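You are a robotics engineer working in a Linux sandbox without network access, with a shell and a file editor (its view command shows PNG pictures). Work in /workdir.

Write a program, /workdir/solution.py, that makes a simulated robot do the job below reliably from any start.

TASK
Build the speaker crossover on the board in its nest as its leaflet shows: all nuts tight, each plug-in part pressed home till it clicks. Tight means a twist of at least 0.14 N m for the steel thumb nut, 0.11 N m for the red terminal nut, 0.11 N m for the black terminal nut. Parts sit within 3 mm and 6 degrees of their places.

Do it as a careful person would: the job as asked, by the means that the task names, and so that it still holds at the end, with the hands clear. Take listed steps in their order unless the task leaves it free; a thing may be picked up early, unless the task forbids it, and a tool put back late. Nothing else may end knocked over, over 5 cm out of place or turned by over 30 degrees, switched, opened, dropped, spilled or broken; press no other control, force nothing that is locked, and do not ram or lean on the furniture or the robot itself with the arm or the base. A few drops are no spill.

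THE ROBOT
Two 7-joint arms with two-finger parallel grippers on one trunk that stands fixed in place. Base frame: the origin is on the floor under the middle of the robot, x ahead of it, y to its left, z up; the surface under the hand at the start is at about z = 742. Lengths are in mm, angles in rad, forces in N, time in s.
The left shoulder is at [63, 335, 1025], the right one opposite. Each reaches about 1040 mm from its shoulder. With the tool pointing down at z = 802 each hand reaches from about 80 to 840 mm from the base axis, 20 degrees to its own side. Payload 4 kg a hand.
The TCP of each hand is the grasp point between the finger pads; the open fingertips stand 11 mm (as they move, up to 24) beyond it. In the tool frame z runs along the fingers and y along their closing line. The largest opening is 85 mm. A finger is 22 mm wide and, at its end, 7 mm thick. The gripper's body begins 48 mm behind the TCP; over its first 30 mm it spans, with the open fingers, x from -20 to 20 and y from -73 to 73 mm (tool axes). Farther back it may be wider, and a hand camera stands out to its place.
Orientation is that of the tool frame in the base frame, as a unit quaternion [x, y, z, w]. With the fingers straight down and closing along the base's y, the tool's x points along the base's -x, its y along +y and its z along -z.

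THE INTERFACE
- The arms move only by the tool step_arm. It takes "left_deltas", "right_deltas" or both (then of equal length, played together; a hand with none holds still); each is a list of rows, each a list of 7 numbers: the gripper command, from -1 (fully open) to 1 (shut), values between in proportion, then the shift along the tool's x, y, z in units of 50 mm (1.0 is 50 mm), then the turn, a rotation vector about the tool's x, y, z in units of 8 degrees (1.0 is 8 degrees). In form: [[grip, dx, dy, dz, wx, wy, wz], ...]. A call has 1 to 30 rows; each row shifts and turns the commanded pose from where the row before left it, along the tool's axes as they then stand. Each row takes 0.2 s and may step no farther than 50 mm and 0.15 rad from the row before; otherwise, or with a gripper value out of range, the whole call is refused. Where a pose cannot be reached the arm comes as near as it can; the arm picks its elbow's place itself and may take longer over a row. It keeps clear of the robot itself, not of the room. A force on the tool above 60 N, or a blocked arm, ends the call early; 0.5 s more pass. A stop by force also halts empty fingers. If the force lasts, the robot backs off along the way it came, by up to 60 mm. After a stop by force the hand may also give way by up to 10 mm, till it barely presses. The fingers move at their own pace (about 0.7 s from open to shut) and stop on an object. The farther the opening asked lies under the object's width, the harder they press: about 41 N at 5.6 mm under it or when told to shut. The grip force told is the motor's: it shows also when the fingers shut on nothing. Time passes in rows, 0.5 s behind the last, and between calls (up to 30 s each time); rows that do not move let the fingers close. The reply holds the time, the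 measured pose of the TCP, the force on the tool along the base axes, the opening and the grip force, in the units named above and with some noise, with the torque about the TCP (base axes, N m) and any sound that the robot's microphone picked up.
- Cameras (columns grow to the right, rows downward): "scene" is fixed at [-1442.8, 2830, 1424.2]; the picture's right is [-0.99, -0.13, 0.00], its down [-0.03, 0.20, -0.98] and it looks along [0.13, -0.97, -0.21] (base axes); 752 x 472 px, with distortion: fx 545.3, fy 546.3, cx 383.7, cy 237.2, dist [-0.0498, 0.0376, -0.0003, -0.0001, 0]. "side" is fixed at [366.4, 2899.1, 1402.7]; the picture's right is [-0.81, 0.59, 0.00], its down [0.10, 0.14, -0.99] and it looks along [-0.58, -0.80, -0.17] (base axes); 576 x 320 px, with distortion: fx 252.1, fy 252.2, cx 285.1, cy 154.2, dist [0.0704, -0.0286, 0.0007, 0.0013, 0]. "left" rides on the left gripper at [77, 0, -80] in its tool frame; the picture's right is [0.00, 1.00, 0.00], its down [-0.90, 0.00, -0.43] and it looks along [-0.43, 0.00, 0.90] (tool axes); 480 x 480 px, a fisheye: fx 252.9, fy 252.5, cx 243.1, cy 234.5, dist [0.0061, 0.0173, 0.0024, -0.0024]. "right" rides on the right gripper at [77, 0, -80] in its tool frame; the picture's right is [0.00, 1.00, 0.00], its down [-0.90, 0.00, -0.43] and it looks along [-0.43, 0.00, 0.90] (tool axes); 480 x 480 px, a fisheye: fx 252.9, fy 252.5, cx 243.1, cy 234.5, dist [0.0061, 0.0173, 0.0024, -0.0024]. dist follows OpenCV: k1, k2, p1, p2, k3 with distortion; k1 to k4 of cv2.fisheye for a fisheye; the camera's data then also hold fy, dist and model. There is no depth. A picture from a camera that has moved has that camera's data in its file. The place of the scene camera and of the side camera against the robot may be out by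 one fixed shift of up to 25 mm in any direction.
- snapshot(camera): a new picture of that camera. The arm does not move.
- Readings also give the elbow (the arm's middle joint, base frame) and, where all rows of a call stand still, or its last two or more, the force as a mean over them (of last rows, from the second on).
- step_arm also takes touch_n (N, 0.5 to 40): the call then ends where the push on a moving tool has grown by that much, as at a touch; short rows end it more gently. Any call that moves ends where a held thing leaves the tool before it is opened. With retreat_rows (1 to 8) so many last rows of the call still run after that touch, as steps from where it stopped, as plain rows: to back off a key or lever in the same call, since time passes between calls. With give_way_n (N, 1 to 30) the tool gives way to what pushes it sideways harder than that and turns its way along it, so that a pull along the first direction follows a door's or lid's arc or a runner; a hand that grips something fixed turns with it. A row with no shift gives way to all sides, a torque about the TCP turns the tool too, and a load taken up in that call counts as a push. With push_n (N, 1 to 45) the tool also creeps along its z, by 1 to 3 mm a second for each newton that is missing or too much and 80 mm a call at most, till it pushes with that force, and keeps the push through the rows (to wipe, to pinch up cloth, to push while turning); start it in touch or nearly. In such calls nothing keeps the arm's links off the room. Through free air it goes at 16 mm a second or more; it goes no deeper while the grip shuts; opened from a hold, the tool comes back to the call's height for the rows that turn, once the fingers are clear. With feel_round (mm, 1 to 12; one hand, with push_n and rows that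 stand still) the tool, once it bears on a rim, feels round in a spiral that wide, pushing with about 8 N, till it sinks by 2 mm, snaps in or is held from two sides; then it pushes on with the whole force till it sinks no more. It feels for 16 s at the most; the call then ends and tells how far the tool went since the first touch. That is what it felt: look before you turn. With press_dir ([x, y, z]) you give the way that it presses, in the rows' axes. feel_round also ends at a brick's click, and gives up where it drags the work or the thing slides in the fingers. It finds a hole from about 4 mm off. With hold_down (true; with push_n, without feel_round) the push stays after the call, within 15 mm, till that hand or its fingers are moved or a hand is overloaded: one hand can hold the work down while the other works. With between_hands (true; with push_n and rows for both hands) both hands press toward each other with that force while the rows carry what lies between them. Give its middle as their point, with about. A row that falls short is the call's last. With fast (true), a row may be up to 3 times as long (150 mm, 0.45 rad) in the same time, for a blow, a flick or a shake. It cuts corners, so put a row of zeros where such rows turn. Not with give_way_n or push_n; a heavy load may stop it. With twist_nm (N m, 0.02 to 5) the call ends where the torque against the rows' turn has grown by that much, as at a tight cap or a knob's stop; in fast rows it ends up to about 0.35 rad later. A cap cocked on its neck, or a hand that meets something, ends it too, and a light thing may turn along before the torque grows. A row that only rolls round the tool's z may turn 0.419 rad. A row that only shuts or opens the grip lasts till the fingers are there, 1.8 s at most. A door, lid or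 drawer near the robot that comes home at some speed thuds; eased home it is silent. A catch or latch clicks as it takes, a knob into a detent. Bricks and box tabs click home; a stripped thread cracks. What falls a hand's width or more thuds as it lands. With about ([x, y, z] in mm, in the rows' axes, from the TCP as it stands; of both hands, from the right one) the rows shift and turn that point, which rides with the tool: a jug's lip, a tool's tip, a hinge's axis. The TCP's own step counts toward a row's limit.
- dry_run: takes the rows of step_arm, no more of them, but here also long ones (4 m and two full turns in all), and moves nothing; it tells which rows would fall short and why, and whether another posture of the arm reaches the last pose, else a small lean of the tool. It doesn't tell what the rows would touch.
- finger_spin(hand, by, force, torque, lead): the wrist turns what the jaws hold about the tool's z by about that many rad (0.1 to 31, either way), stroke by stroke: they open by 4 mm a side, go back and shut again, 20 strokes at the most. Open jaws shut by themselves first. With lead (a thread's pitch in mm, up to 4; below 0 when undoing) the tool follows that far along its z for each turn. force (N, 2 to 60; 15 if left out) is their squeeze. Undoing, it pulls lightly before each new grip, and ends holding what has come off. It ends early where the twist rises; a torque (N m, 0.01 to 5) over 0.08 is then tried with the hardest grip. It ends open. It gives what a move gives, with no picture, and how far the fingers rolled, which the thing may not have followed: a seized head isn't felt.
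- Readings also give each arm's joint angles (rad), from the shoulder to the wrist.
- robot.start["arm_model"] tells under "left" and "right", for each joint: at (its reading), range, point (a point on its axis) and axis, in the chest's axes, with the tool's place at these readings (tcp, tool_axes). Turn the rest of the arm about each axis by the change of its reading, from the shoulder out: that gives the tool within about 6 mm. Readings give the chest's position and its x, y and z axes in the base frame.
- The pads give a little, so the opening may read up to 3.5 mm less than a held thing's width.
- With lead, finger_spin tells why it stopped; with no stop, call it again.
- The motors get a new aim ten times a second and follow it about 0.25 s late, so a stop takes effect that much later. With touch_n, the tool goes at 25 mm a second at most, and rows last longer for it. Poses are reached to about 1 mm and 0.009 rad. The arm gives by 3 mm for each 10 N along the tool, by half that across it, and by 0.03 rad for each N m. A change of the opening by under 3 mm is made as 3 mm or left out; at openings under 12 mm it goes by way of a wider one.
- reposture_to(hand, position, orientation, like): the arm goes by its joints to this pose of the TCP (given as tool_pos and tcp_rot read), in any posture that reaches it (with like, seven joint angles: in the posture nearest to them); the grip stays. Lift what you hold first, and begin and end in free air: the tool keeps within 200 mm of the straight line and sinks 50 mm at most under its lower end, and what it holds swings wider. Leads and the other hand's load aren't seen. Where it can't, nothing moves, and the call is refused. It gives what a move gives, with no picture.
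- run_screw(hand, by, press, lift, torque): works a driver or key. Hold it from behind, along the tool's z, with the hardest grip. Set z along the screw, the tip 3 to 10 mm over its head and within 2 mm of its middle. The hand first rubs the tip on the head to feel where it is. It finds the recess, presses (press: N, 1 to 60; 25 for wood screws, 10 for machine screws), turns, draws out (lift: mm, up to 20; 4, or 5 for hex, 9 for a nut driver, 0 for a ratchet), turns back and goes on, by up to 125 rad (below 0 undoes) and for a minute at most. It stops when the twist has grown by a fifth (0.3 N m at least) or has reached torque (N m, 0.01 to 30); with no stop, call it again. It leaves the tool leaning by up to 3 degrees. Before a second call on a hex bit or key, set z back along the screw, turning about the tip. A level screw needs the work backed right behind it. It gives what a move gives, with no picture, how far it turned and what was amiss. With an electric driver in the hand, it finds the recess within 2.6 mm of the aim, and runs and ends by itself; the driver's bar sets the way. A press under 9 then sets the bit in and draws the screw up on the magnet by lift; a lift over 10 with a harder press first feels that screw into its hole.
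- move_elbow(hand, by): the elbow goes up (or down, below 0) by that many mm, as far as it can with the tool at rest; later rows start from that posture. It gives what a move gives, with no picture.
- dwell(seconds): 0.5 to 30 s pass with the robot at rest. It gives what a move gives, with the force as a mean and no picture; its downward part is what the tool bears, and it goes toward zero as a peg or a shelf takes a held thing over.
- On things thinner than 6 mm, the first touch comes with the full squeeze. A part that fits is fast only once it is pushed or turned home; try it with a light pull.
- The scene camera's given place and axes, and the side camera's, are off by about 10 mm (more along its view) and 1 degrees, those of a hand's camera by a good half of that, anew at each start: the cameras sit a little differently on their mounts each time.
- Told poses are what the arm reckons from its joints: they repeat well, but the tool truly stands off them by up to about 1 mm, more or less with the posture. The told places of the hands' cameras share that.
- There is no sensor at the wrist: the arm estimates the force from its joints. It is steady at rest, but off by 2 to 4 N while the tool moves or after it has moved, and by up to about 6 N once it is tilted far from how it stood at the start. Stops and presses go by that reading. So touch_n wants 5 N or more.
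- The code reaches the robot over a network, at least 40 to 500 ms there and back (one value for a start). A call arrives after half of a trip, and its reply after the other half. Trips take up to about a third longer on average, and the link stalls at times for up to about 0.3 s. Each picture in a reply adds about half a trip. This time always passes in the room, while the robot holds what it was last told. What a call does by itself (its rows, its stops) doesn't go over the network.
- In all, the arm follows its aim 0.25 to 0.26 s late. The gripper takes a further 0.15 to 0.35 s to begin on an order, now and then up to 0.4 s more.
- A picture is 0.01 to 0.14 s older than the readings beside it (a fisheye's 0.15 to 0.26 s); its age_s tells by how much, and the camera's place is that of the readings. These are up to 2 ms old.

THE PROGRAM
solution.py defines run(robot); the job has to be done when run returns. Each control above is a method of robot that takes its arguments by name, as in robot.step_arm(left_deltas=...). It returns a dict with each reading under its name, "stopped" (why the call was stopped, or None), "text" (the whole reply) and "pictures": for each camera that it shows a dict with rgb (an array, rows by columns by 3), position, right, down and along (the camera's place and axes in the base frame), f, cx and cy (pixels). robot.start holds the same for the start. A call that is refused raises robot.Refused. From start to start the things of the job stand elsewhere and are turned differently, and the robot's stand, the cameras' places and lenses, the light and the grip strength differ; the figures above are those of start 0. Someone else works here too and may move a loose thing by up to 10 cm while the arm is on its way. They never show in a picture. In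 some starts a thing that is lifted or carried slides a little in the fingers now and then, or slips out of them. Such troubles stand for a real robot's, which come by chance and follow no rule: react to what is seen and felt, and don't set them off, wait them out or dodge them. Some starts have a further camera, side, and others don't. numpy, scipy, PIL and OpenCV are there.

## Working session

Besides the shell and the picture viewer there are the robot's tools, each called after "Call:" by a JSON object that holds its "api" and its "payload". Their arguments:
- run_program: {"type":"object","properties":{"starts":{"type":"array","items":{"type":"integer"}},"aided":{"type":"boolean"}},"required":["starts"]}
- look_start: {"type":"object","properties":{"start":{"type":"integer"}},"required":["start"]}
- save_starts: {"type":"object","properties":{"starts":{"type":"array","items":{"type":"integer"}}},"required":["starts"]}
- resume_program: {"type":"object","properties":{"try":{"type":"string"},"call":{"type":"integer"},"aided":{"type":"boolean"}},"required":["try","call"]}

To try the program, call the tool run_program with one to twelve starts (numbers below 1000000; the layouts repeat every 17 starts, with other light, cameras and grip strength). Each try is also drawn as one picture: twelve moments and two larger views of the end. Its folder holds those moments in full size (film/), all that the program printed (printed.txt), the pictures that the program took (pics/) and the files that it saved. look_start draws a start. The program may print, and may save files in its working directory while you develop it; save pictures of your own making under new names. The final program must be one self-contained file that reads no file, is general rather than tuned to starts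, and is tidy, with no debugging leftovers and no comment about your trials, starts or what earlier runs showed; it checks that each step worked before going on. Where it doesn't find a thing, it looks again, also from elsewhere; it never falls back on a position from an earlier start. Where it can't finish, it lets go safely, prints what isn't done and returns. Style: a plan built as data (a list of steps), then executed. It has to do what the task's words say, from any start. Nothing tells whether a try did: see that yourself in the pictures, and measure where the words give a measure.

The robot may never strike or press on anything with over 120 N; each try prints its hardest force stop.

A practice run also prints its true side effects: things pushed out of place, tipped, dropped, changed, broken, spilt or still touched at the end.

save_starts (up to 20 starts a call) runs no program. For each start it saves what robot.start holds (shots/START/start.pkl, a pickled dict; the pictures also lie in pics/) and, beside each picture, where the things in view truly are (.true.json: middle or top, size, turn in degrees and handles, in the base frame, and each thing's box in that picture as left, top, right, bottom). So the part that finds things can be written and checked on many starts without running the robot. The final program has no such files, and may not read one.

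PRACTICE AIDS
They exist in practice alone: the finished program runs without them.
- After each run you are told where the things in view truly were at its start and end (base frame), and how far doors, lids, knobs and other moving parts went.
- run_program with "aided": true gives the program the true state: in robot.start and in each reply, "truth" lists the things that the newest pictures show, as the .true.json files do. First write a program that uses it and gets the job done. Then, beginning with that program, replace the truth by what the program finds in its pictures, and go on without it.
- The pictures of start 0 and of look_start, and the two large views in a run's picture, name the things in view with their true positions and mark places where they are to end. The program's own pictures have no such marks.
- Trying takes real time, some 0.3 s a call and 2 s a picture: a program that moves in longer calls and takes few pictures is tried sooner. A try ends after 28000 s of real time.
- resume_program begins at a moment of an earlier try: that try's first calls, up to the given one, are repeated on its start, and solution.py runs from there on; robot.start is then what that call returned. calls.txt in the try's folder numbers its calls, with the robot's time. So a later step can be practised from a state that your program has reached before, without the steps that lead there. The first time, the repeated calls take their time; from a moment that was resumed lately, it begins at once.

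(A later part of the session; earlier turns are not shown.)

View /workdir/tmp/a.png

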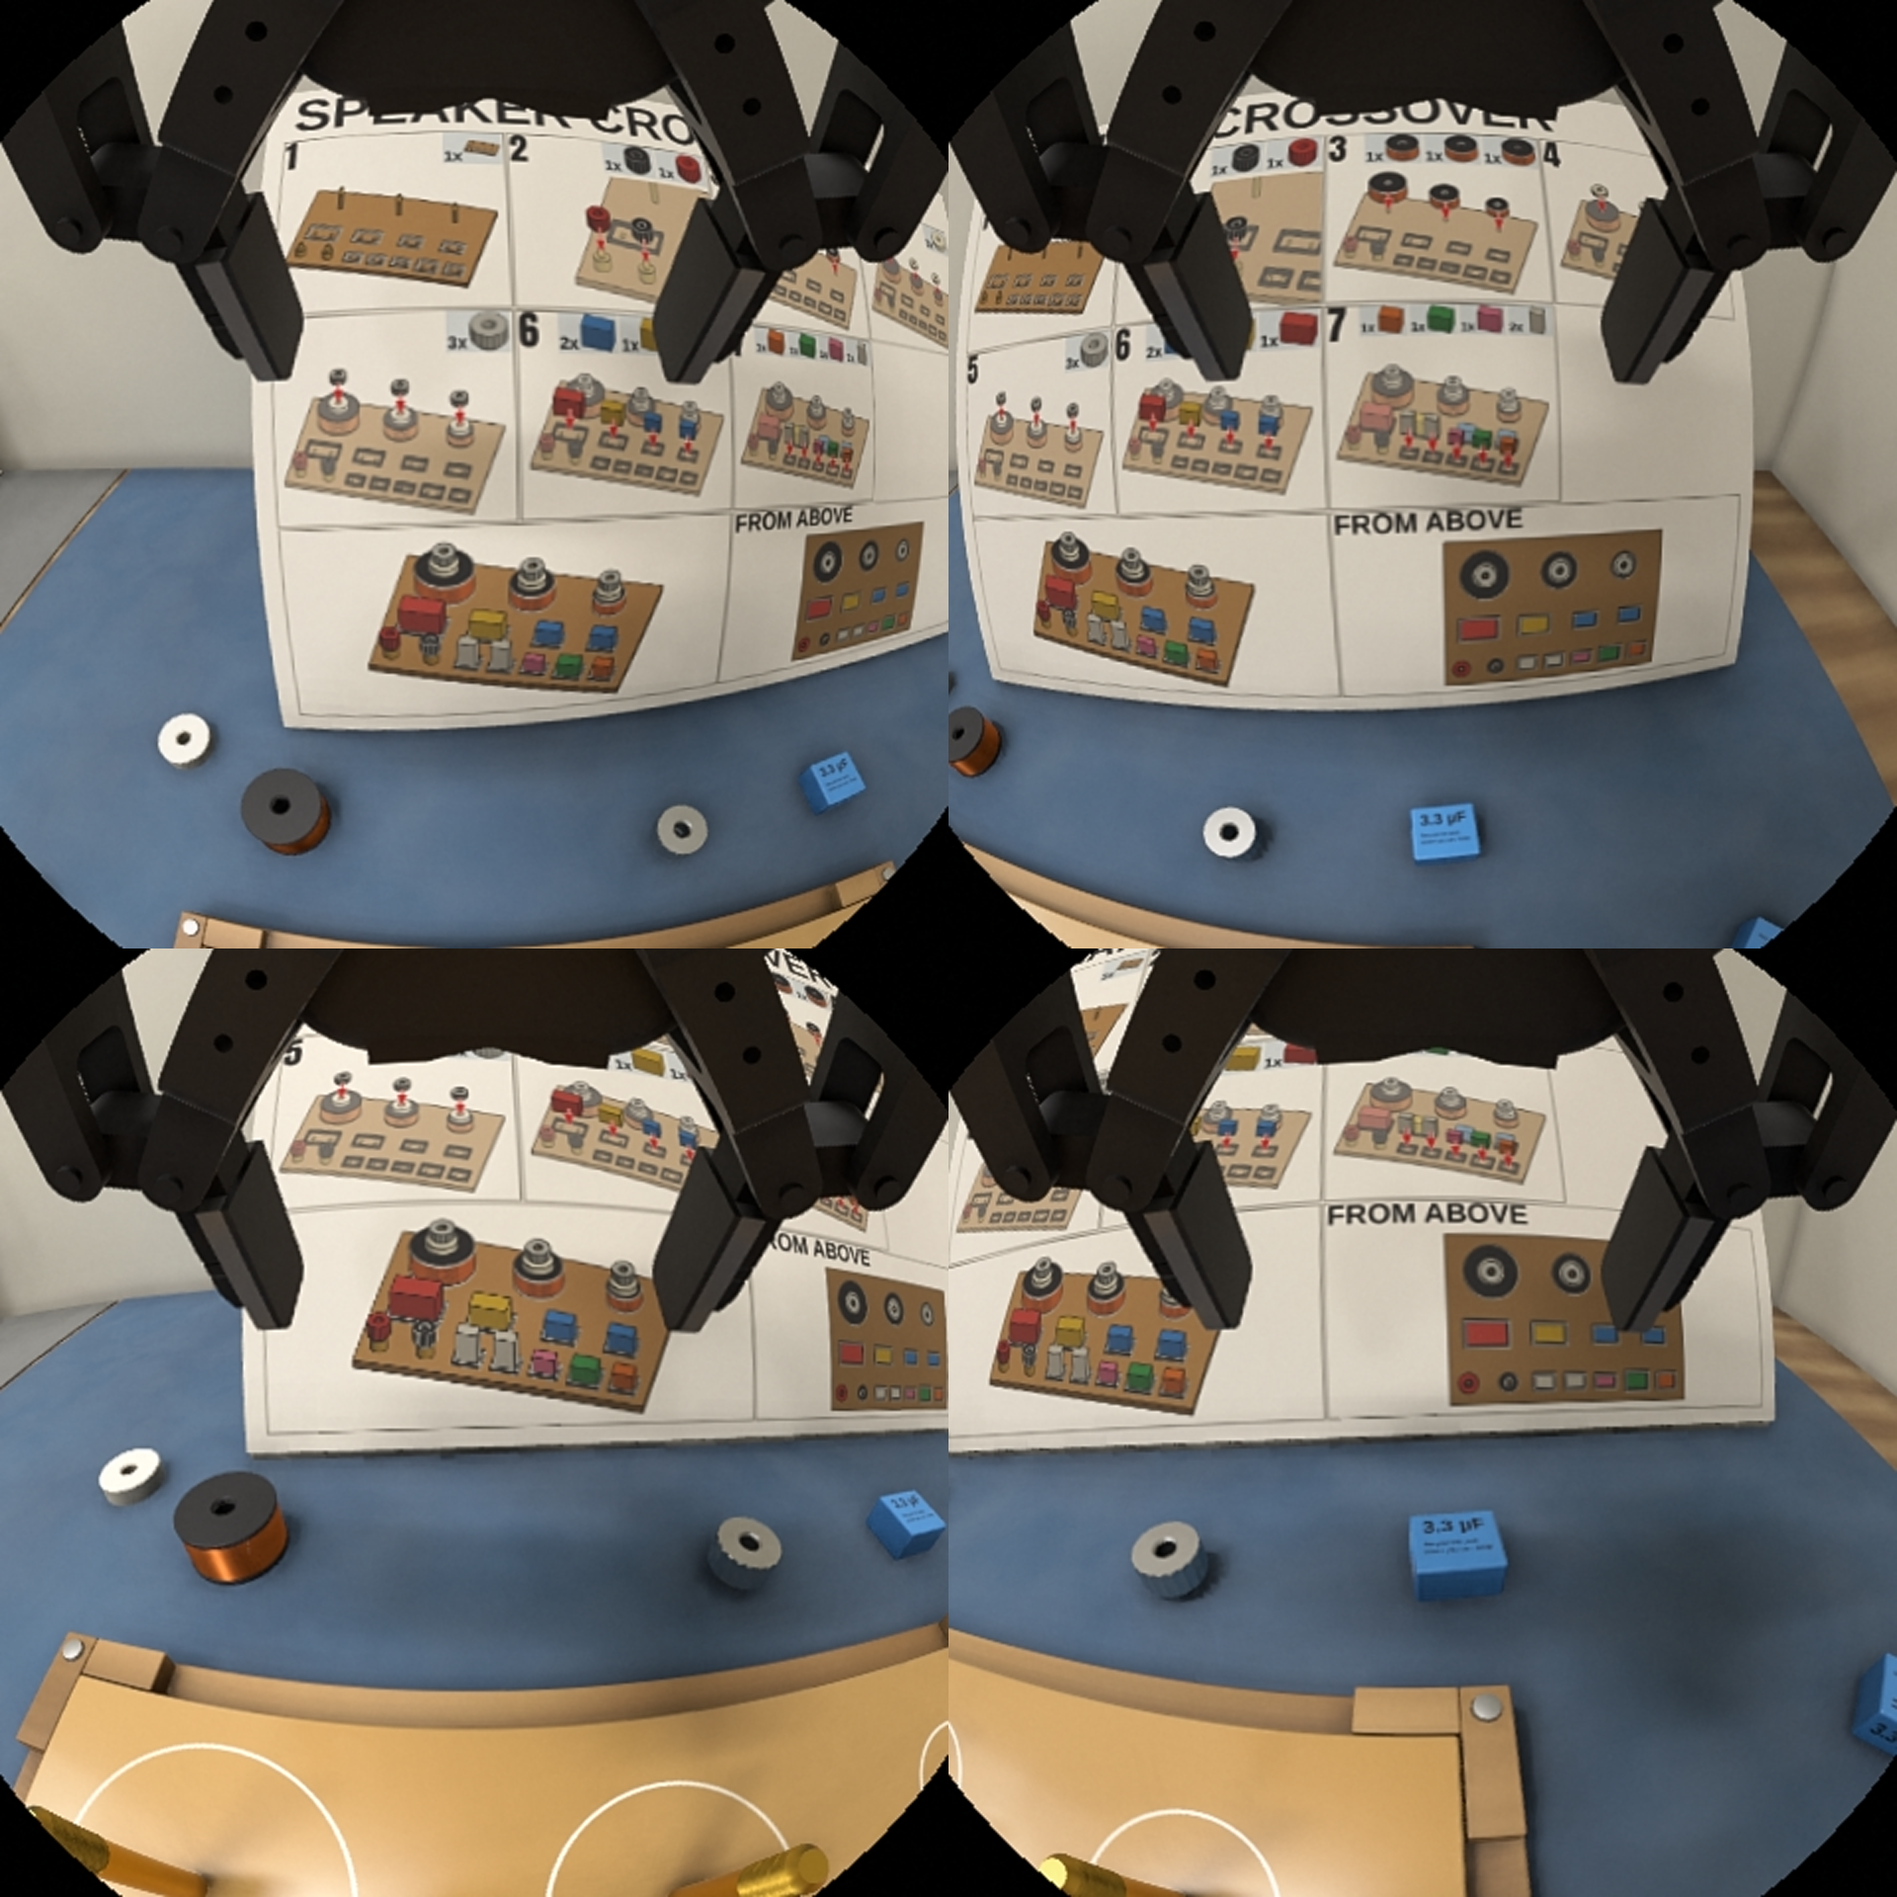

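View /workdir/tmp/b.png

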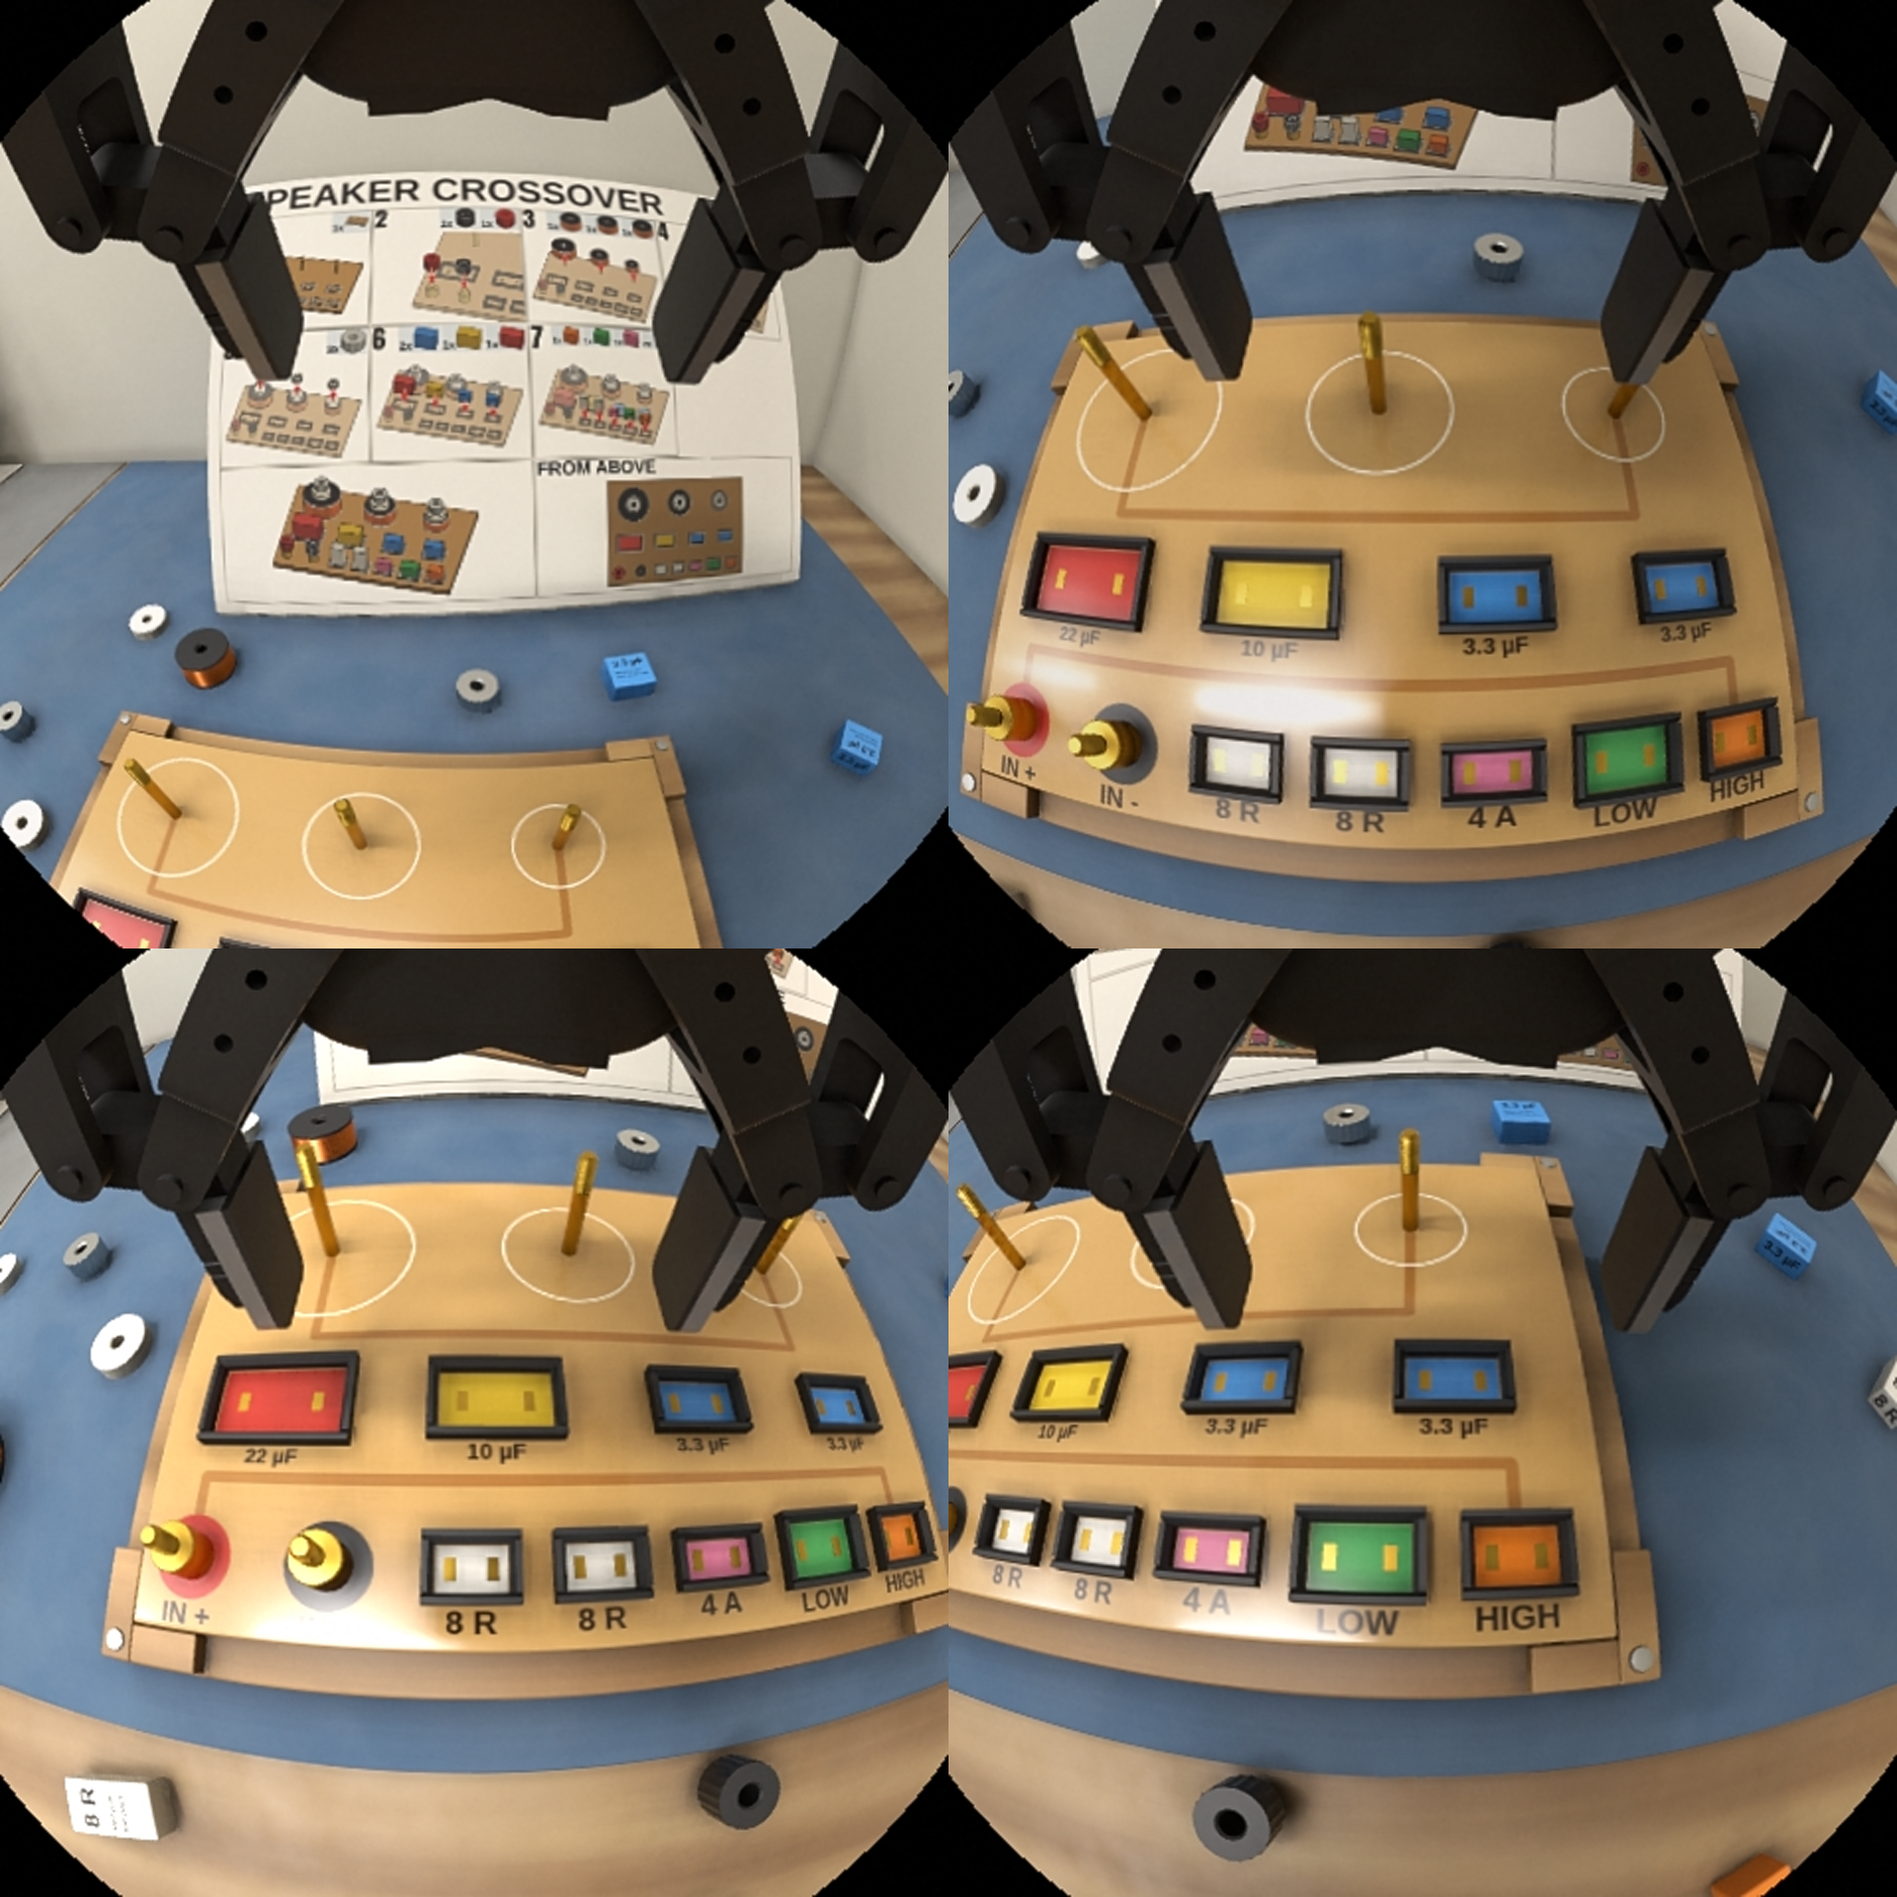

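```bash
cd /workdir; mkdir -p dev; cat > dev/base.py <<'EOF'
import numpy as np, json, pickle, cv2
from scipy.spatial.transform import Rotation as Rot
DOWN=np.array([[-1,0,0],[0,1,0],[0,0,-1.]])
def rz(a): return Rot.from_euler('z',a,degrees=True).as_matrix()
def ry(a): return Rot.from_euler('y',a,degrees=True).as_matrix()
def rx(a): return Rot.from_euler('x',a,degrees=True).as_matrix()
def ori(yaw,tilt=0):
    "yaw 0: camera on the robot's side; tilt>0: camera up"
    return rz(yaw)@ry(tilt)@DOWN
class X:
    def __init__(s,robot):
        s.robot=robot; s.r=robot.start; s.g={'left':-1,'right':-1}; s.log=[]
    def pose(s,h='right'):
        return np.array(s.r[h+'_tool_pos']), Rot.from_quat(s.r[h+'_tcp_rot']).as_matrix()
    def rows(s,h,p,R,g,step=45):
        p0,R0=s.pose(h); p=np.array(p,float)
        w=Rot.from_matrix(R0.T@R).as_rotvec()
        n=int(max(1,np.ceil(np.linalg.norm(p-p0)/step),np.ceil(np.linalg.norm(w)/0.14)))
        rows=[];Rc=R0
        for i in range(n):
            d=Rc.T@((p-p0)/n)
            rows.append([float(x) for x in [g,*(d/50),*(w/n/np.radians(8))]]); Rc=Rc@Rot.from_rotvec(w/n).as_matrix()
        return rows
    def go(s,p,R,g=None,h='right',step=45,quiet=False,**kw):
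        if g is not None: s.g[h]=g
        rows=s.rows(h,p,R,s.g[h],step)
        for i in range(0,len(rows),30):
            s.r=s.robot.step_arm(**{h+'_deltas':rows[i:i+30]},**kw)
            if s.r['stopped']: break
        if not quiet: s.show(h,p,R)
        return s.r
    def show(s,h='right',p=None,R=None):
        q,Q=s.pose(h); r=s.r
        e='' if p is None else f'err {np.round(q-p,1)} {np.round(np.degrees(Rot.from_matrix(Q@R.T).as_rotvec()),1)}'
        print(f"t{r['time']} {h} {q} {e} F{r[h+'_contact_force']} w{r[h+'_width']} g{r[h+'_grip_force']} {r['stopped']}", {k:v for k,v in r.items() if not k.startswith(('left_','right_','chest')) and k not in('text','truth','pictures','time','stopped')} or '')
    def raw(s,rows,h='right',**kw):
        s.r=s.robot.step_arm(**{h+'_deltas':rows},**kw); s.show(h); return s.r
    def snap(s,h='right',tag=''):
        r=s.robot.snapshot(camera=h)
        s.log.append(dict(tag=tag,cam=h,pic=r['pictures'][h],truth=r.get('truth'),read={k:v for k,v in s.r.items() if k not in('pictures','truth')}))
        return r
    def save(s): pickle.dump(s.log,open('log.pkl','wb'))
EOF
cat > solution.py <<'EOF'
import sys; sys.path.insert(0,'/workdir/dev')
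from base import *
def run(robot):
    x=X(robot)
    x.go([400,100,1050],DOWN,h='left')
    # repeatability
    P=np.array([560,-450,900.])
    x.go(P,DOWN)
    for i in range(3): x.raw([[-1,0,0,0,0,0,0]])
    for i in range(4): x.go(P,DOWN)
    for i in range(4): x.raw([[-1,0.006,0,0,0,0,0]])
    # look at right hand from left
    x.go([520,-250,930],ori(0)); 
    L=rz(90)@ry(-0)@DOWN
    x.go([480,0,1000],ori(-60,-20),h='left')
    x.go([520,-60,1000],ori(-90,-65),h='left'); x.snap('left','hand open')
    x.go([520,-250,930],ori(0),g=1);x.raw([[1,0,0,0,0,0,0]]); x.snap('left','hand shut')
    x.go([520,-250,930],ori(90),g=-1);x.raw([[-1,0,0,0,0,0,0]]); x.snap('left','hand 90')
    x.go([520,-250,930],ori(180)); x.snap('left','hand 180')
    print(x.r['text'])
    x.go([400,200,1050],DOWN,h='left')
    for yaw,p,t in [(180,(560,-450,900),0),(180,(500,-450,850),20),(180,(540,-380,820),0),(180,(540,-520,820),0),(270,(570,-500,870),10),(270,(570,-400,830),0),(180,(570,-450,950),25),(90,(570,-400,870),10),(90,(570,-500,830),0),(0,(600,-450,950),15),(0,(600,-450,850),15),(0,(600,-380,820),0),(0,(600,-520,820),0),(0,(600,-450,830),-15)]:
        x.go(p,ori(yaw,t)); x.raw([[-1,0,0,0,0,0,0]]); x.snap(tag='board')
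        print(x.r['right_joint angles'])
    for p in [(370,-763),(380,-590),(492,-769),(560,-850),(565,-726),(660,-880),(641,-690)]:
        x.go([*p,860],ori(0)); r=x.snap(tag='part'); print([t for t in r['truth']][-4:] if isinstance(r['truth'],list) else r['truth'])
    x.save()
EOF
```

```text
(no output)
```

Call:
{"api": "run_program", "payload": {"starts": [0], "aided": true}}

```text
start 0: the program ran to its end; ended at 123 s after 82 calls; force stops 0; side effects: none; picture: runs/004_start0/film.png
truly, at the start (base frame, mm): large copper coil middle [528.0, -178.0, 755.0], turned -149.0 degrees; white clamp disc middle [746.0, -265.0, 746.0], turned 53.0 degrees; medium copper coil middle [373.0, -458.0, 751.0], turned -56.0 degrees; white clamp disc middle [589.0, -258.0, 746.0], turned -65.0 degrees; small copper coil middle [718.0, -324.0, 751.0], turned -131.0 degrees; white clamp disc middle [648.0, -134.0, 746.0], turned 146.0 degrees; red terminal nut middle [405.0, -826.0, 749.0], turned -164.0 degrees; black terminal nut middle [438.0, -474.0, 749.0], turned 111.0 degrees; steel thumb nut middle [707.0, -484.0, 749.0], turned -105.0 degrees; steel thumb nut middle [338.0, -203.0, 747.0], turned 85.0 degrees; steel thumb nut middle [644.0, -211.0, 749.0], turned -107.0 degrees; red capacitor middle [492.0, -769.0, 753.0], turned 136.0 degrees; yellow capacitor middle [370.0, -763.0, 749.0], turned -121.0 degrees; blue capacitor middle [713.0, -568.0, 749.0], turned 95.0 degrees; blue capacitor middle [641.0, -690.0, 749.0], turned -133.0 degrees; white resistor middle [425.0, -293.0, 746.0], turned -168.0 degrees
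truly, at the end (base frame, mm): large copper coil middle [528.0, -178.0, 755.0], turned -149.0 degrees; white clamp disc middle [746.0, -265.0, 746.0], turned 53.0 degrees; medium copper coil middle [373.0, -458.0, 751.0], turned -56.0 degrees; white clamp disc middle [589.0, -258.0, 746.0], turned -65.0 degrees; small copper coil middle [718.0, -324.0, 751.0], turned -131.0 degrees; white clamp disc middle [648.0, -134.0, 746.0], turned 146.0 degrees; red terminal nut middle [405.0, -826.0, 749.0], turned -164.0 degrees; black terminal nut middle [438.0, -474.0, 749.0], turned 111.0 degrees; steel thumb nut middle [707.0, -484.0, 749.0], turned -105.0 degrees; steel thumb nut middle [338.0, -203.0, 747.0], turned 85.0 degrees; steel thumb nut middle [644.0, -211.0, 749.0], turned -107.0 degrees; red capacitor middle [492.0, -769.0, 753.0], turned 136.0 degrees; yellow capacitor middle [370.0, -763.0, 749.0], turned -121.0 degrees; blue capacitor middle [713.0, -568.0, 749.0], turned 95.0 degrees; blue capacitor middle [641.0, -690.0, 749.0], turned -133.0 degrees; white resistor middle [425.0, -293.0, 746.0], turned -168.0 degrees
168.0, 'tilt': 90, 'foot_top_z': [740.0, 752.0]}]
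t116.5 right [ 573.6 -751.6  850.2] err [  8.6 -25.6  -9.8] [-2.1 -3.   0.9] F[2.1, 1.0, -1.2] w85.1 g0.0 None {"right joints allow a turn about the tool's z of": [1.047, -5.76]}
[{'name': 'yellow capacitor', 'centre': [370.0, -763.0, 749.0], 'size': [32.0, 18.0, 26.0], 'yaw': -121.0, 'tilt': 90, 'foot_top_z': [740.0, 758.0]}, {'name': 'blue capacitor', 'centre': [713.0, -568.0, 749.0], 'size': [25.0, 14.0, 22.0], 'yaw': 95.0, 'tilt': 90, 'foot_top_z': [742.0, 756.0]}, {'name': 'blue capacitor', 'centre': [641.0, -690.0, 749.0], 'size': [25.0, 14.0, 22.0], 'yaw': -133.0, 'tilt': 90, 'foot_top_z': [742.0, 756.0]}, {'name': 'white resistor', 'centre': [425.0, -293.0, 746.0], 'size': [18.0, 12.0, 34.0], 'yaw': -168.0, 'tilt': 90, 'foot_top_z': [740.0, 752.0]}]
t119.3 right [ 613.4 -812.5  854.2] err [-46.6  67.5  -5.8] [-1.1 -1.9  0.3] F[1.5, 1.6, -3.1] w85.1 g0.1 None {'right hand out of reach, approached as far as the arm can': 'row 2 (row 2: joint 4 at its end (1 is at the shoulder); short by 5.0 mm and 0.0 rad)', "right joints allow a turn about the tool's z of": [0.698, -5.411]}
[{'name': 'yellow capacitor', 'centre': [370.0, -763.0, 749.0], 'size': [32.0, 18.0, 26.0], 'yaw': -121.0, 'tilt': 90, 'foot_top_z': [740.0, 758.0]}, {'name': 'blue capacitor', 'centre': [713.0, -568.0, 749.0], 'size': [25.0, 14.0, 22.0], 'yaw': 95.0, 'tilt': 90, 'foot_top_z': [742.0, 756.0]}, {'name': 'blue capacitor', 'centre': [641.0, -690.0, 749.0], 'size': [25.0, 14.0, 22.0], 'yaw': -133.0, 'tilt': 90, 'foot_top_z': [742.0, 756.0]}, {'name': 'white resistor', 'centre': [425.0, -293.0, 746.0], 'size': [18.0, 12.0, 34.0], 'yaw': -168.0, 'tilt': 90, 'foot_top_z': [740.0, 752.0]}]
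t122.3 right [ 641.2 -688.8  860.5] err [0.2 1.2 0.5] [-0.3 -0.3  0. ] F[1.9, 1.5, -0.2] w85.1 g0.1 None {"right joints allow a turn about the tool's z of": [0.698, -5.585]}
[{'name': 'yellow capacitor', 'centre': [370.0, -763.0, 749.0], 'size': [32.0, 18.0, 26.0], 'yaw': -121.0, 'tilt': 90, 'foot_top_z': [740.0, 758.0]}, {'name': 'blue capacitor', 'centre': [713.0, -568.0, 749.0], 'size': [25.0, 14.0, 22.0], 'yaw': 95.0, 'tilt': 90, 'foot_top_z': [742.0, 756.0]}, {'name': 'blue capacitor', 'centre': [641.0, -690.0, 749.0], 'size': [25.0, 14.0, 22.0], 'yaw': -133.0, 'tilt': 90, 'foot_top_z': [742.0, 756.0]}, {'name': 'white resistor', 'centre': [425.0, -293.0, 746.0], 'size': [18.0, 12.0, 34.0], 'yaw': -168.0, 'tilt': 90, 'foot_top_z': [740.0, 752.0]}]
```

```bash
cd /workdir; grep -v "^\[{" runs/004_start0/printed.txt | sed 's/right joints allow a turn about the tool.s z of/turn/' | cut -c1-230 | grep -v "^left_\|^right_\|^chest"; cat > dev/sheet.py <<'EOF'
import sys,pickle,cv2,numpy as np
def sheet(ims,cols,s=1,out='/workdir/tmp/a.png'):
    ims=[cv2.resize(i,None,fx=s,fy=s,interpolation=cv2.INTER_CUBIC if s>=1 else cv2.INTER_AREA) for i in ims]
    H=max(i.shape[0] for i in ims);W=max(i.shape[1] for i in ims)
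    ims=[np.pad(i,((0,H-i.shape[0]),(0,W-i.shape[1]),(0,0))) for i in ims]
    while len(ims)%cols: ims.append(np.zeros_like(ims[0]))
    cv2.imwrite(out,np.vstack([np.hstack(ims[i:i+cols]) for i in range(0,len(ims),cols)])[:,:,::-1])
EOF
python3 -c "
import sys;sys.path.insert(0,'dev')
from sheet import *
L=pickle.load(open('runs/004_start0/log.pkl','rb'))
sheet([l['pic']['rgb'][::-1,::-1] for l in L[:4]],2,1.5)
for l in L[-7:]: print([t['name'] for t in l['truth']][-3:],len(l['truth']))
"
```

```text
t1.9 left [ 399.8   99.9 1049.8] err [-0.2 -0.1 -0.2] [-0.1 -0.1  0. ] F[0.5, -1.0, -2.2] w85.1 g0.1 None {"left joints allow a turn about the tool's z of": [0.698, -6.283]}
t4.1 right [ 560.5 -449.7  900. ] err [0.5 0.3 0. ] [-0.1  0.1  0.1] F[0.3, 0.0, -0.4] w85.1 g0.1 None {"turn": [0.873, -6.283]}
t5.4 right [ 560.1 -449.8  900. ]  F[0.6, 0.2, -1.5] w85.1 g0.1 None {"turn": [0.873, -6.283]}
t6.5 right [ 560.1 -449.8  900. ]  F[0.7, 0.1, -1.5] w85.1 g0.0 None {"turn": [0.873, -6.283]}
t7.8 right [ 560.1 -449.8  900. ]  F[0.7, 0.0, -1.5] w85.1 g0.1 None {"turn": [0.873, -6.283]}
t9.0 right [ 560.2 -449.8  900. ] err [0.2 0.2 0. ] [0.  0.  0.1] F[0.8, 0.2, -1.5] w85.1 g0.0 None {"turn": [0.873, -6.283]}
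t10.2 right [ 560.2 -450.1  900. ] err [ 0.2 -0.1  0. ] [ 0.   0.  -0.3] F[1.0, 0.8, -1.8] w85.1 g0.0 None {"turn": [0.873, -6.283]}
t11.4 right [ 560.2 -450.1  900. ] err [ 0.2 -0.1  0. ] [0.  0.  0.1] F[1.3, 0.1, -1.1] w85.1 g0.0 None {"turn": [0.873, -6.283]}
t12.6 right [ 560.2 -450.   900.1] err [0.2 0.  0.1] [0.  0.  0.1] F[1.3, 0.0, -1.2] w85.1 g0.1 None {"turn": [0.873, -6.283]}
t13.7 right [ 559.1 -450.2  900.2]  F[1.0, 1.1, -0.1] w85.1 g0.0 None {"turn": [0.873, -6.283]}
t14.9 right [ 559.1 -450.2  900.1]  F[1.1, 1.2, -0.1] w85.1 g0.1 None {"turn": [0.873, -6.283]}
t16.1 right [ 559.1 -450.2  900.1]  F[1.0, 1.2, -0.1] w85.1 g0.1 None {"turn": [0.873, -6.283]}
t17.2 right [ 557.9 -450.1  900.3]  F[0.6, 3.2, -1.5] w85.1 g0.1 None {"turn": [0.873, -6.283]}
t19.2 right [ 520.9 -250.   929.9] err [ 0.9  0.  -0.1] [-0.1 -0.1  0.1] F[1.0, 0.6, -3.1] w85.1 g0.1 None {"turn": [0.698, -6.283]}
t21.9 left [ 4.8080e+02 -4.0000e-01  1.0003e+03] err [ 0.8 -0.4  0.3] [ 0.1 -0.3  0.1] F[0.0, -0.8, -1.5] w85.1 g0.0 None {"left joints allow a turn about the tool's z of": [0.349, -6.283]}
t24.5 left [509.2 -42.3 999.3] err [-10.8  17.7  -0.7] [11.9  3.4  7.7] F[-2.6, -0.1, 1.5] w85.1 g0.1 None {'left hand out of reach, approached as far as the arm can': 'row 6 (row 6: joint 7 at its end (1 is at the shoulder); shor
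t26.8 right [ 519.8 -249.3  929.7] err [-0.2  0.7 -0.3] [ 0.1  0.  -0.3] F[0.5, 1.4, -2.2] w0.0 g23.3 None {"turn": [0.698, -6.283]}
t28.0 right [ 519.8 -249.3  929.9]  F[0.5, 1.4, -2.2] w0.0 g32.7 None {"turn": [0.698, -6.283]}
t32.2 right [ 520.9 -251.1  930. ] err [ 0.9 -1.1  0. ] [-0.1  0.1  0.2] F[-2.0, 1.6, -2.1] w85.1 g0.0 None {"turn": [2.269, -5.76]}
t33.3 right [ 520.8 -250.9  930. ]  F[-1.9, 1.6, -2.1] w85.1 g0.0 None {"turn": [2.269, -5.76]}
t37.4 right [ 519.6 -249.7  929.4] err [-0.4  0.3 -0.6] [-0.2  0.1  0.1] F[0.8, 0.9, -1.7] w85.1 g0.1 None {"turn": [3.84, -4.189]}
time: 37.4
turn: [3.84, -4.189]
t41.5 left [ 398.9  199.3 1050.4] err [-1.1 -0.7  0.4] [ 0.1 -0.1  0.2] F[0.3, -1.0, -0.4] w85.1 g0.0 None {"left joints allow a turn about the tool's z of": [1.396, -5.76]}
t44.2 right [ 560.  -448.1  899.4] err [ 0.   1.9 -0.6] [0.  0.1 0.1] F[1.4, 1.0, -0.1] w85.1 g0.1 None {"turn": [4.014, -3.665]}
t46.1 right [ 559.  -450.4  899.4]  F[0.9, 1.6, -1.5] w85.1 g0.1 None {"turn": [4.014, -3.665]}
[-0.265, 0.618, -0.04, 1.485, 0.026, 1.042, 0.22]
t48.9 right [ 500.5 -449.7  849.8] err [ 0.5  0.3 -0.2] [-0.1 -0.  -0.2] F[-0.3, 1.9, -2.5] w85.1 g0.3 None {"turn": [4.538, -3.84]}
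t50.0 right [ 500.5 -449.7  850. ]  F[0.1, 1.9, -2.1] w85.1 g0.1 None {"turn": [4.538, -3.84]}
[-0.492, 0.463, -0.195, 2.108, -0.098, 0.246, 0.419]
t52.2 right [ 539.7 -379.5  820.4] err [-0.3  0.5  0.4] [ 0.1 -0.   0.1] F[-0.5, 1.0, -1.6] w85.1 g0.0 None {"turn": [4.014, -3.84]}
t53.4 right [ 539.3 -379.8  820.3]  F[-2.0, 0.1, -3.4] w85.1 g0.1 None {"turn": [4.014, -3.84]}
[-0.099, 0.67, 0.014, 1.696, -0.019, 0.773, 0.126]
t55.8 right [ 541.1 -520.1  820.4] err [ 1.1 -0.1  0.4] [-0.  -0.1  0.2] F[2.0, 3.7, -2.1] w85.1 g0.0 None {"turn": [4.189, -3.491]}
t57.0 right [ 540.5 -520.4  820.4]  F[0.4, 2.2, -1.6] w85.1 g0.0 None {"turn": [4.189, -3.491]}
[-0.374, 0.73, 0.009, 1.567, -0.005, 0.841, 0.384]
t61.0 right [ 570.5 -499.8  870. ] err [0.5 0.2 0. ] [ 0.1  0.2 -0.2] F[-0.6, 1.1, -0.9] w85.1 g0.1 None {"turn": [5.585, -1.745]}
t62.2 right [ 570.5 -499.8  870.1]  F[1.2, 1.9, -1.8] w85.1 g0.2 None {"turn": [5.585, -1.745]}
[-0.682, 0.815, -0.513, 1.333, 0.22, 1.131, 1.772]
t64.4 right [ 569.  -400.   829.5] err [-1.   0.  -0.5] [ 0.1 -0.2  0.2] F[0.2, -0.5, -3.0] w85.1 g0.0 None {"turn": [5.585, -2.094]}
t65.6 right [ 569.2 -399.6  829.7]  F[0.1, -0.5, -2.0] w85.1 g0.1 None {"turn": [5.585, -2.094]}
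[-0.379, 0.756, -0.4, 1.557, 0.344, 0.897, 1.435]
t69.6 right [ 571.1 -449.7  950.5] err [1.1 0.3 0.5] [-0.2  0.2 -0. ] F[-1.0, 3.1, -2.4] w85.1 g0.0 None {"turn": [4.363, -3.84]}
t70.8 right [ 571.2 -449.6  950.7]  F[-1.1, 2.4, -1.5] w85.1 g0.1 None {"turn": [4.363, -3.84]}
[-0.405, 0.363, -0.134, 1.85, -0.14, 0.517, 0.398]
t74.8 right [ 569.2 -400.   869.5] err [-0.8  0.  -0.5] [-0.2  0.2 -0.1] F[1.0, -0.5, -1.1] w85.1 g0.0 None {"turn": [2.443, -5.236]}
t76.0 right [ 569.5 -400.   870. ]  F[0.9, -0.3, -1.5] w85.1 g0.0 None {"turn": [2.443, -5.236]}
[0.297, 0.695, 0.545, 1.559, -0.199, 0.949, -1.318]
t78.5 right [ 570.  -500.1  829.2] err [ 0.  -0.1 -0.8] [ 0.4 -0.2  0. ] F[-0.9, 3.1, -1.6] w85.1 g0.1 None {"turn": [2.618, -5.061]}
t79.7 right [ 570.  -500.5  829.3]  F[-0.1, 2.6, -1.1] w85.1 g0.0 None {"turn": [2.618, -5.061]}
[-0.098, 0.777, 0.4, 1.485, -0.351, 0.949, -0.97]
t83.8 right [ 600.3 -449.   950.3] err [0.3 1.  0.3] [-0.1  0.2  0. ] F[0.6, 0.1, -3.1] w85.1 g0.1 None {"turn": [0.524, -6.283]}
t84.9 right [ 600.2 -449.1  950.2]  F[0.6, 0.7, -2.0] w85.1 g0.0 None {"turn": [0.524, -6.283]}
[0.101, 0.948, 0.831, 0.873, -0.513, 1.758, -2.63]
t87.2 right [ 600.  -449.8  849.9] err [ 0.   0.2 -0.1] [ 0.  -0.2  0.1] F[1.0, 1.6, -2.0] w85.1 g0.0 None {"turn": [0.524, -6.283]}
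t88.5 right [ 600.  -450.1  849.4]  F[-0.2, 2.2, -1.5] w85.1 g0.1 None {"turn": [0.524, -6.283]}
[0.127, 1.035, 0.798, 1.047, -0.553, 1.522, -2.592]
t90.6 right [ 601.4 -380.6  820.9] err [ 1.4 -0.6  0.9] [ 0.1 -0.2 -0.1] F[0.7, 0.0, -0.7] w85.1 g0.1 None {"turn": [0.698, -6.283]}
t91.8 right [ 601.1 -380.1  820.2]  F[1.1, -0.2, -1.6] w85.1 g0.0 None {"turn": [0.698, -6.283]}
[0.442, 0.997, 1.052, 1.48, -0.902, 1.201, -2.389]
t94.2 right [ 598.8 -520.2  820.2] err [-1.2 -0.2  0.2] [0.2 0.1 0. ] F[0.5, 1.5, -2.3] w85.1 g0.0 None {"turn": [0.873, -6.283]}
t95.4 right [ 598.7 -520.1  820.5]  F[1.3, 0.6, -1.9] w85.1 g0.1 None {"turn": [0.873, -6.283]}
[0.145, 1.025, 1.014, 1.36, -0.878, 1.232, -2.211]
t97.5 right [ 599.9 -450.2  829.9] err [-0.1 -0.2 -0.1] [-0.3  0.1 -0. ] F[0.6, 2.0, -1.6] w85.1 g0.1 None {"turn": [1.047, -6.283]}
t98.9 right [ 600.4 -449.8  829.9]  F[-1.0, 2.4, -1.6] w85.1 g0.0 None {"turn": [1.047, -6.283]}
[0.337, 0.857, 0.99, 1.74, -1.101, 0.89, -2.021]
t103.1 right [ 370.7 -762.3  858.7] err [ 0.7  0.7 -1.3] [ 0.1 -0.2 -0.2] F[1.2, 2.8, -0.7] w85.1 g0.0 None {"turn": [1.745, -5.934]}
t106.4 right [ 378.2 -590.8  859.8] err [-1.8 -0.8 -0.2] [-0.1  0.1  0.3] F[2.2, -0.2, -2.1] w85.1 g0.0 None {"turn": [1.745, -6.283]}
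t109.8 right [ 491.8 -767.9  859.7] err [-0.2  1.1 -0.3] [ 0.  -0.1 -0.1] F[-0.2, 2.7, -3.0] w85.1 g0.0 None {"turn": [1.222, -5.76]}
t112.9 right [ 550.4 -826.1  866.9] err [-9.6 23.9  6.9] [ 2.2  3.3 -0.9] F[-14.2, 35.1, 5.5] w81.5 g0.0 None {"turn": [0.524, -5.411]}
t116.5 right [ 573.6 -751.6  850.2] err [  8.6 -25.6  -9.8] [-2.1 -3.   0.9] F[2.1, 1.0, -1.2] w85.1 g0.0 None {"turn": [1.047, -5.76]}
t119.3 right [ 613.4 -812.5  854.2] err [-46.6  67.5  -5.8] [-1.1 -1.9  0.3] F[1.5, 1.6, -3.1] w85.1 g0.1 None {'right hand out of reach, approached as far as the arm can': 'row 2 (row 2: joint 4 at its end (1 is at the shoulder);
t122.3 right [ 641.2 -688.8  860.5] err [0.2 1.2 0.5] [-0.3 -0.3  0. ] F[1.9, 1.5, -0.2] w85.1 g0.1 None {"turn": [0.698, -5.585]}
['blue capacitor', 'blue capacitor', 'white resistor'] 16
['blue capacitor', 'blue capacitor', 'white resistor'] 16
['blue capacitor', 'blue capacitor', 'white resistor'] 16
['blue capacitor', 'blue capacitor', 'white resistor'] 16
['blue capacitor', 'blue capacitor', 'white resistor'] 16
['blue capacitor', 'blue capacitor', 'white resistor'] 16
['blue capacitor', 'blue capacitor', 'white resistor'] 16
```

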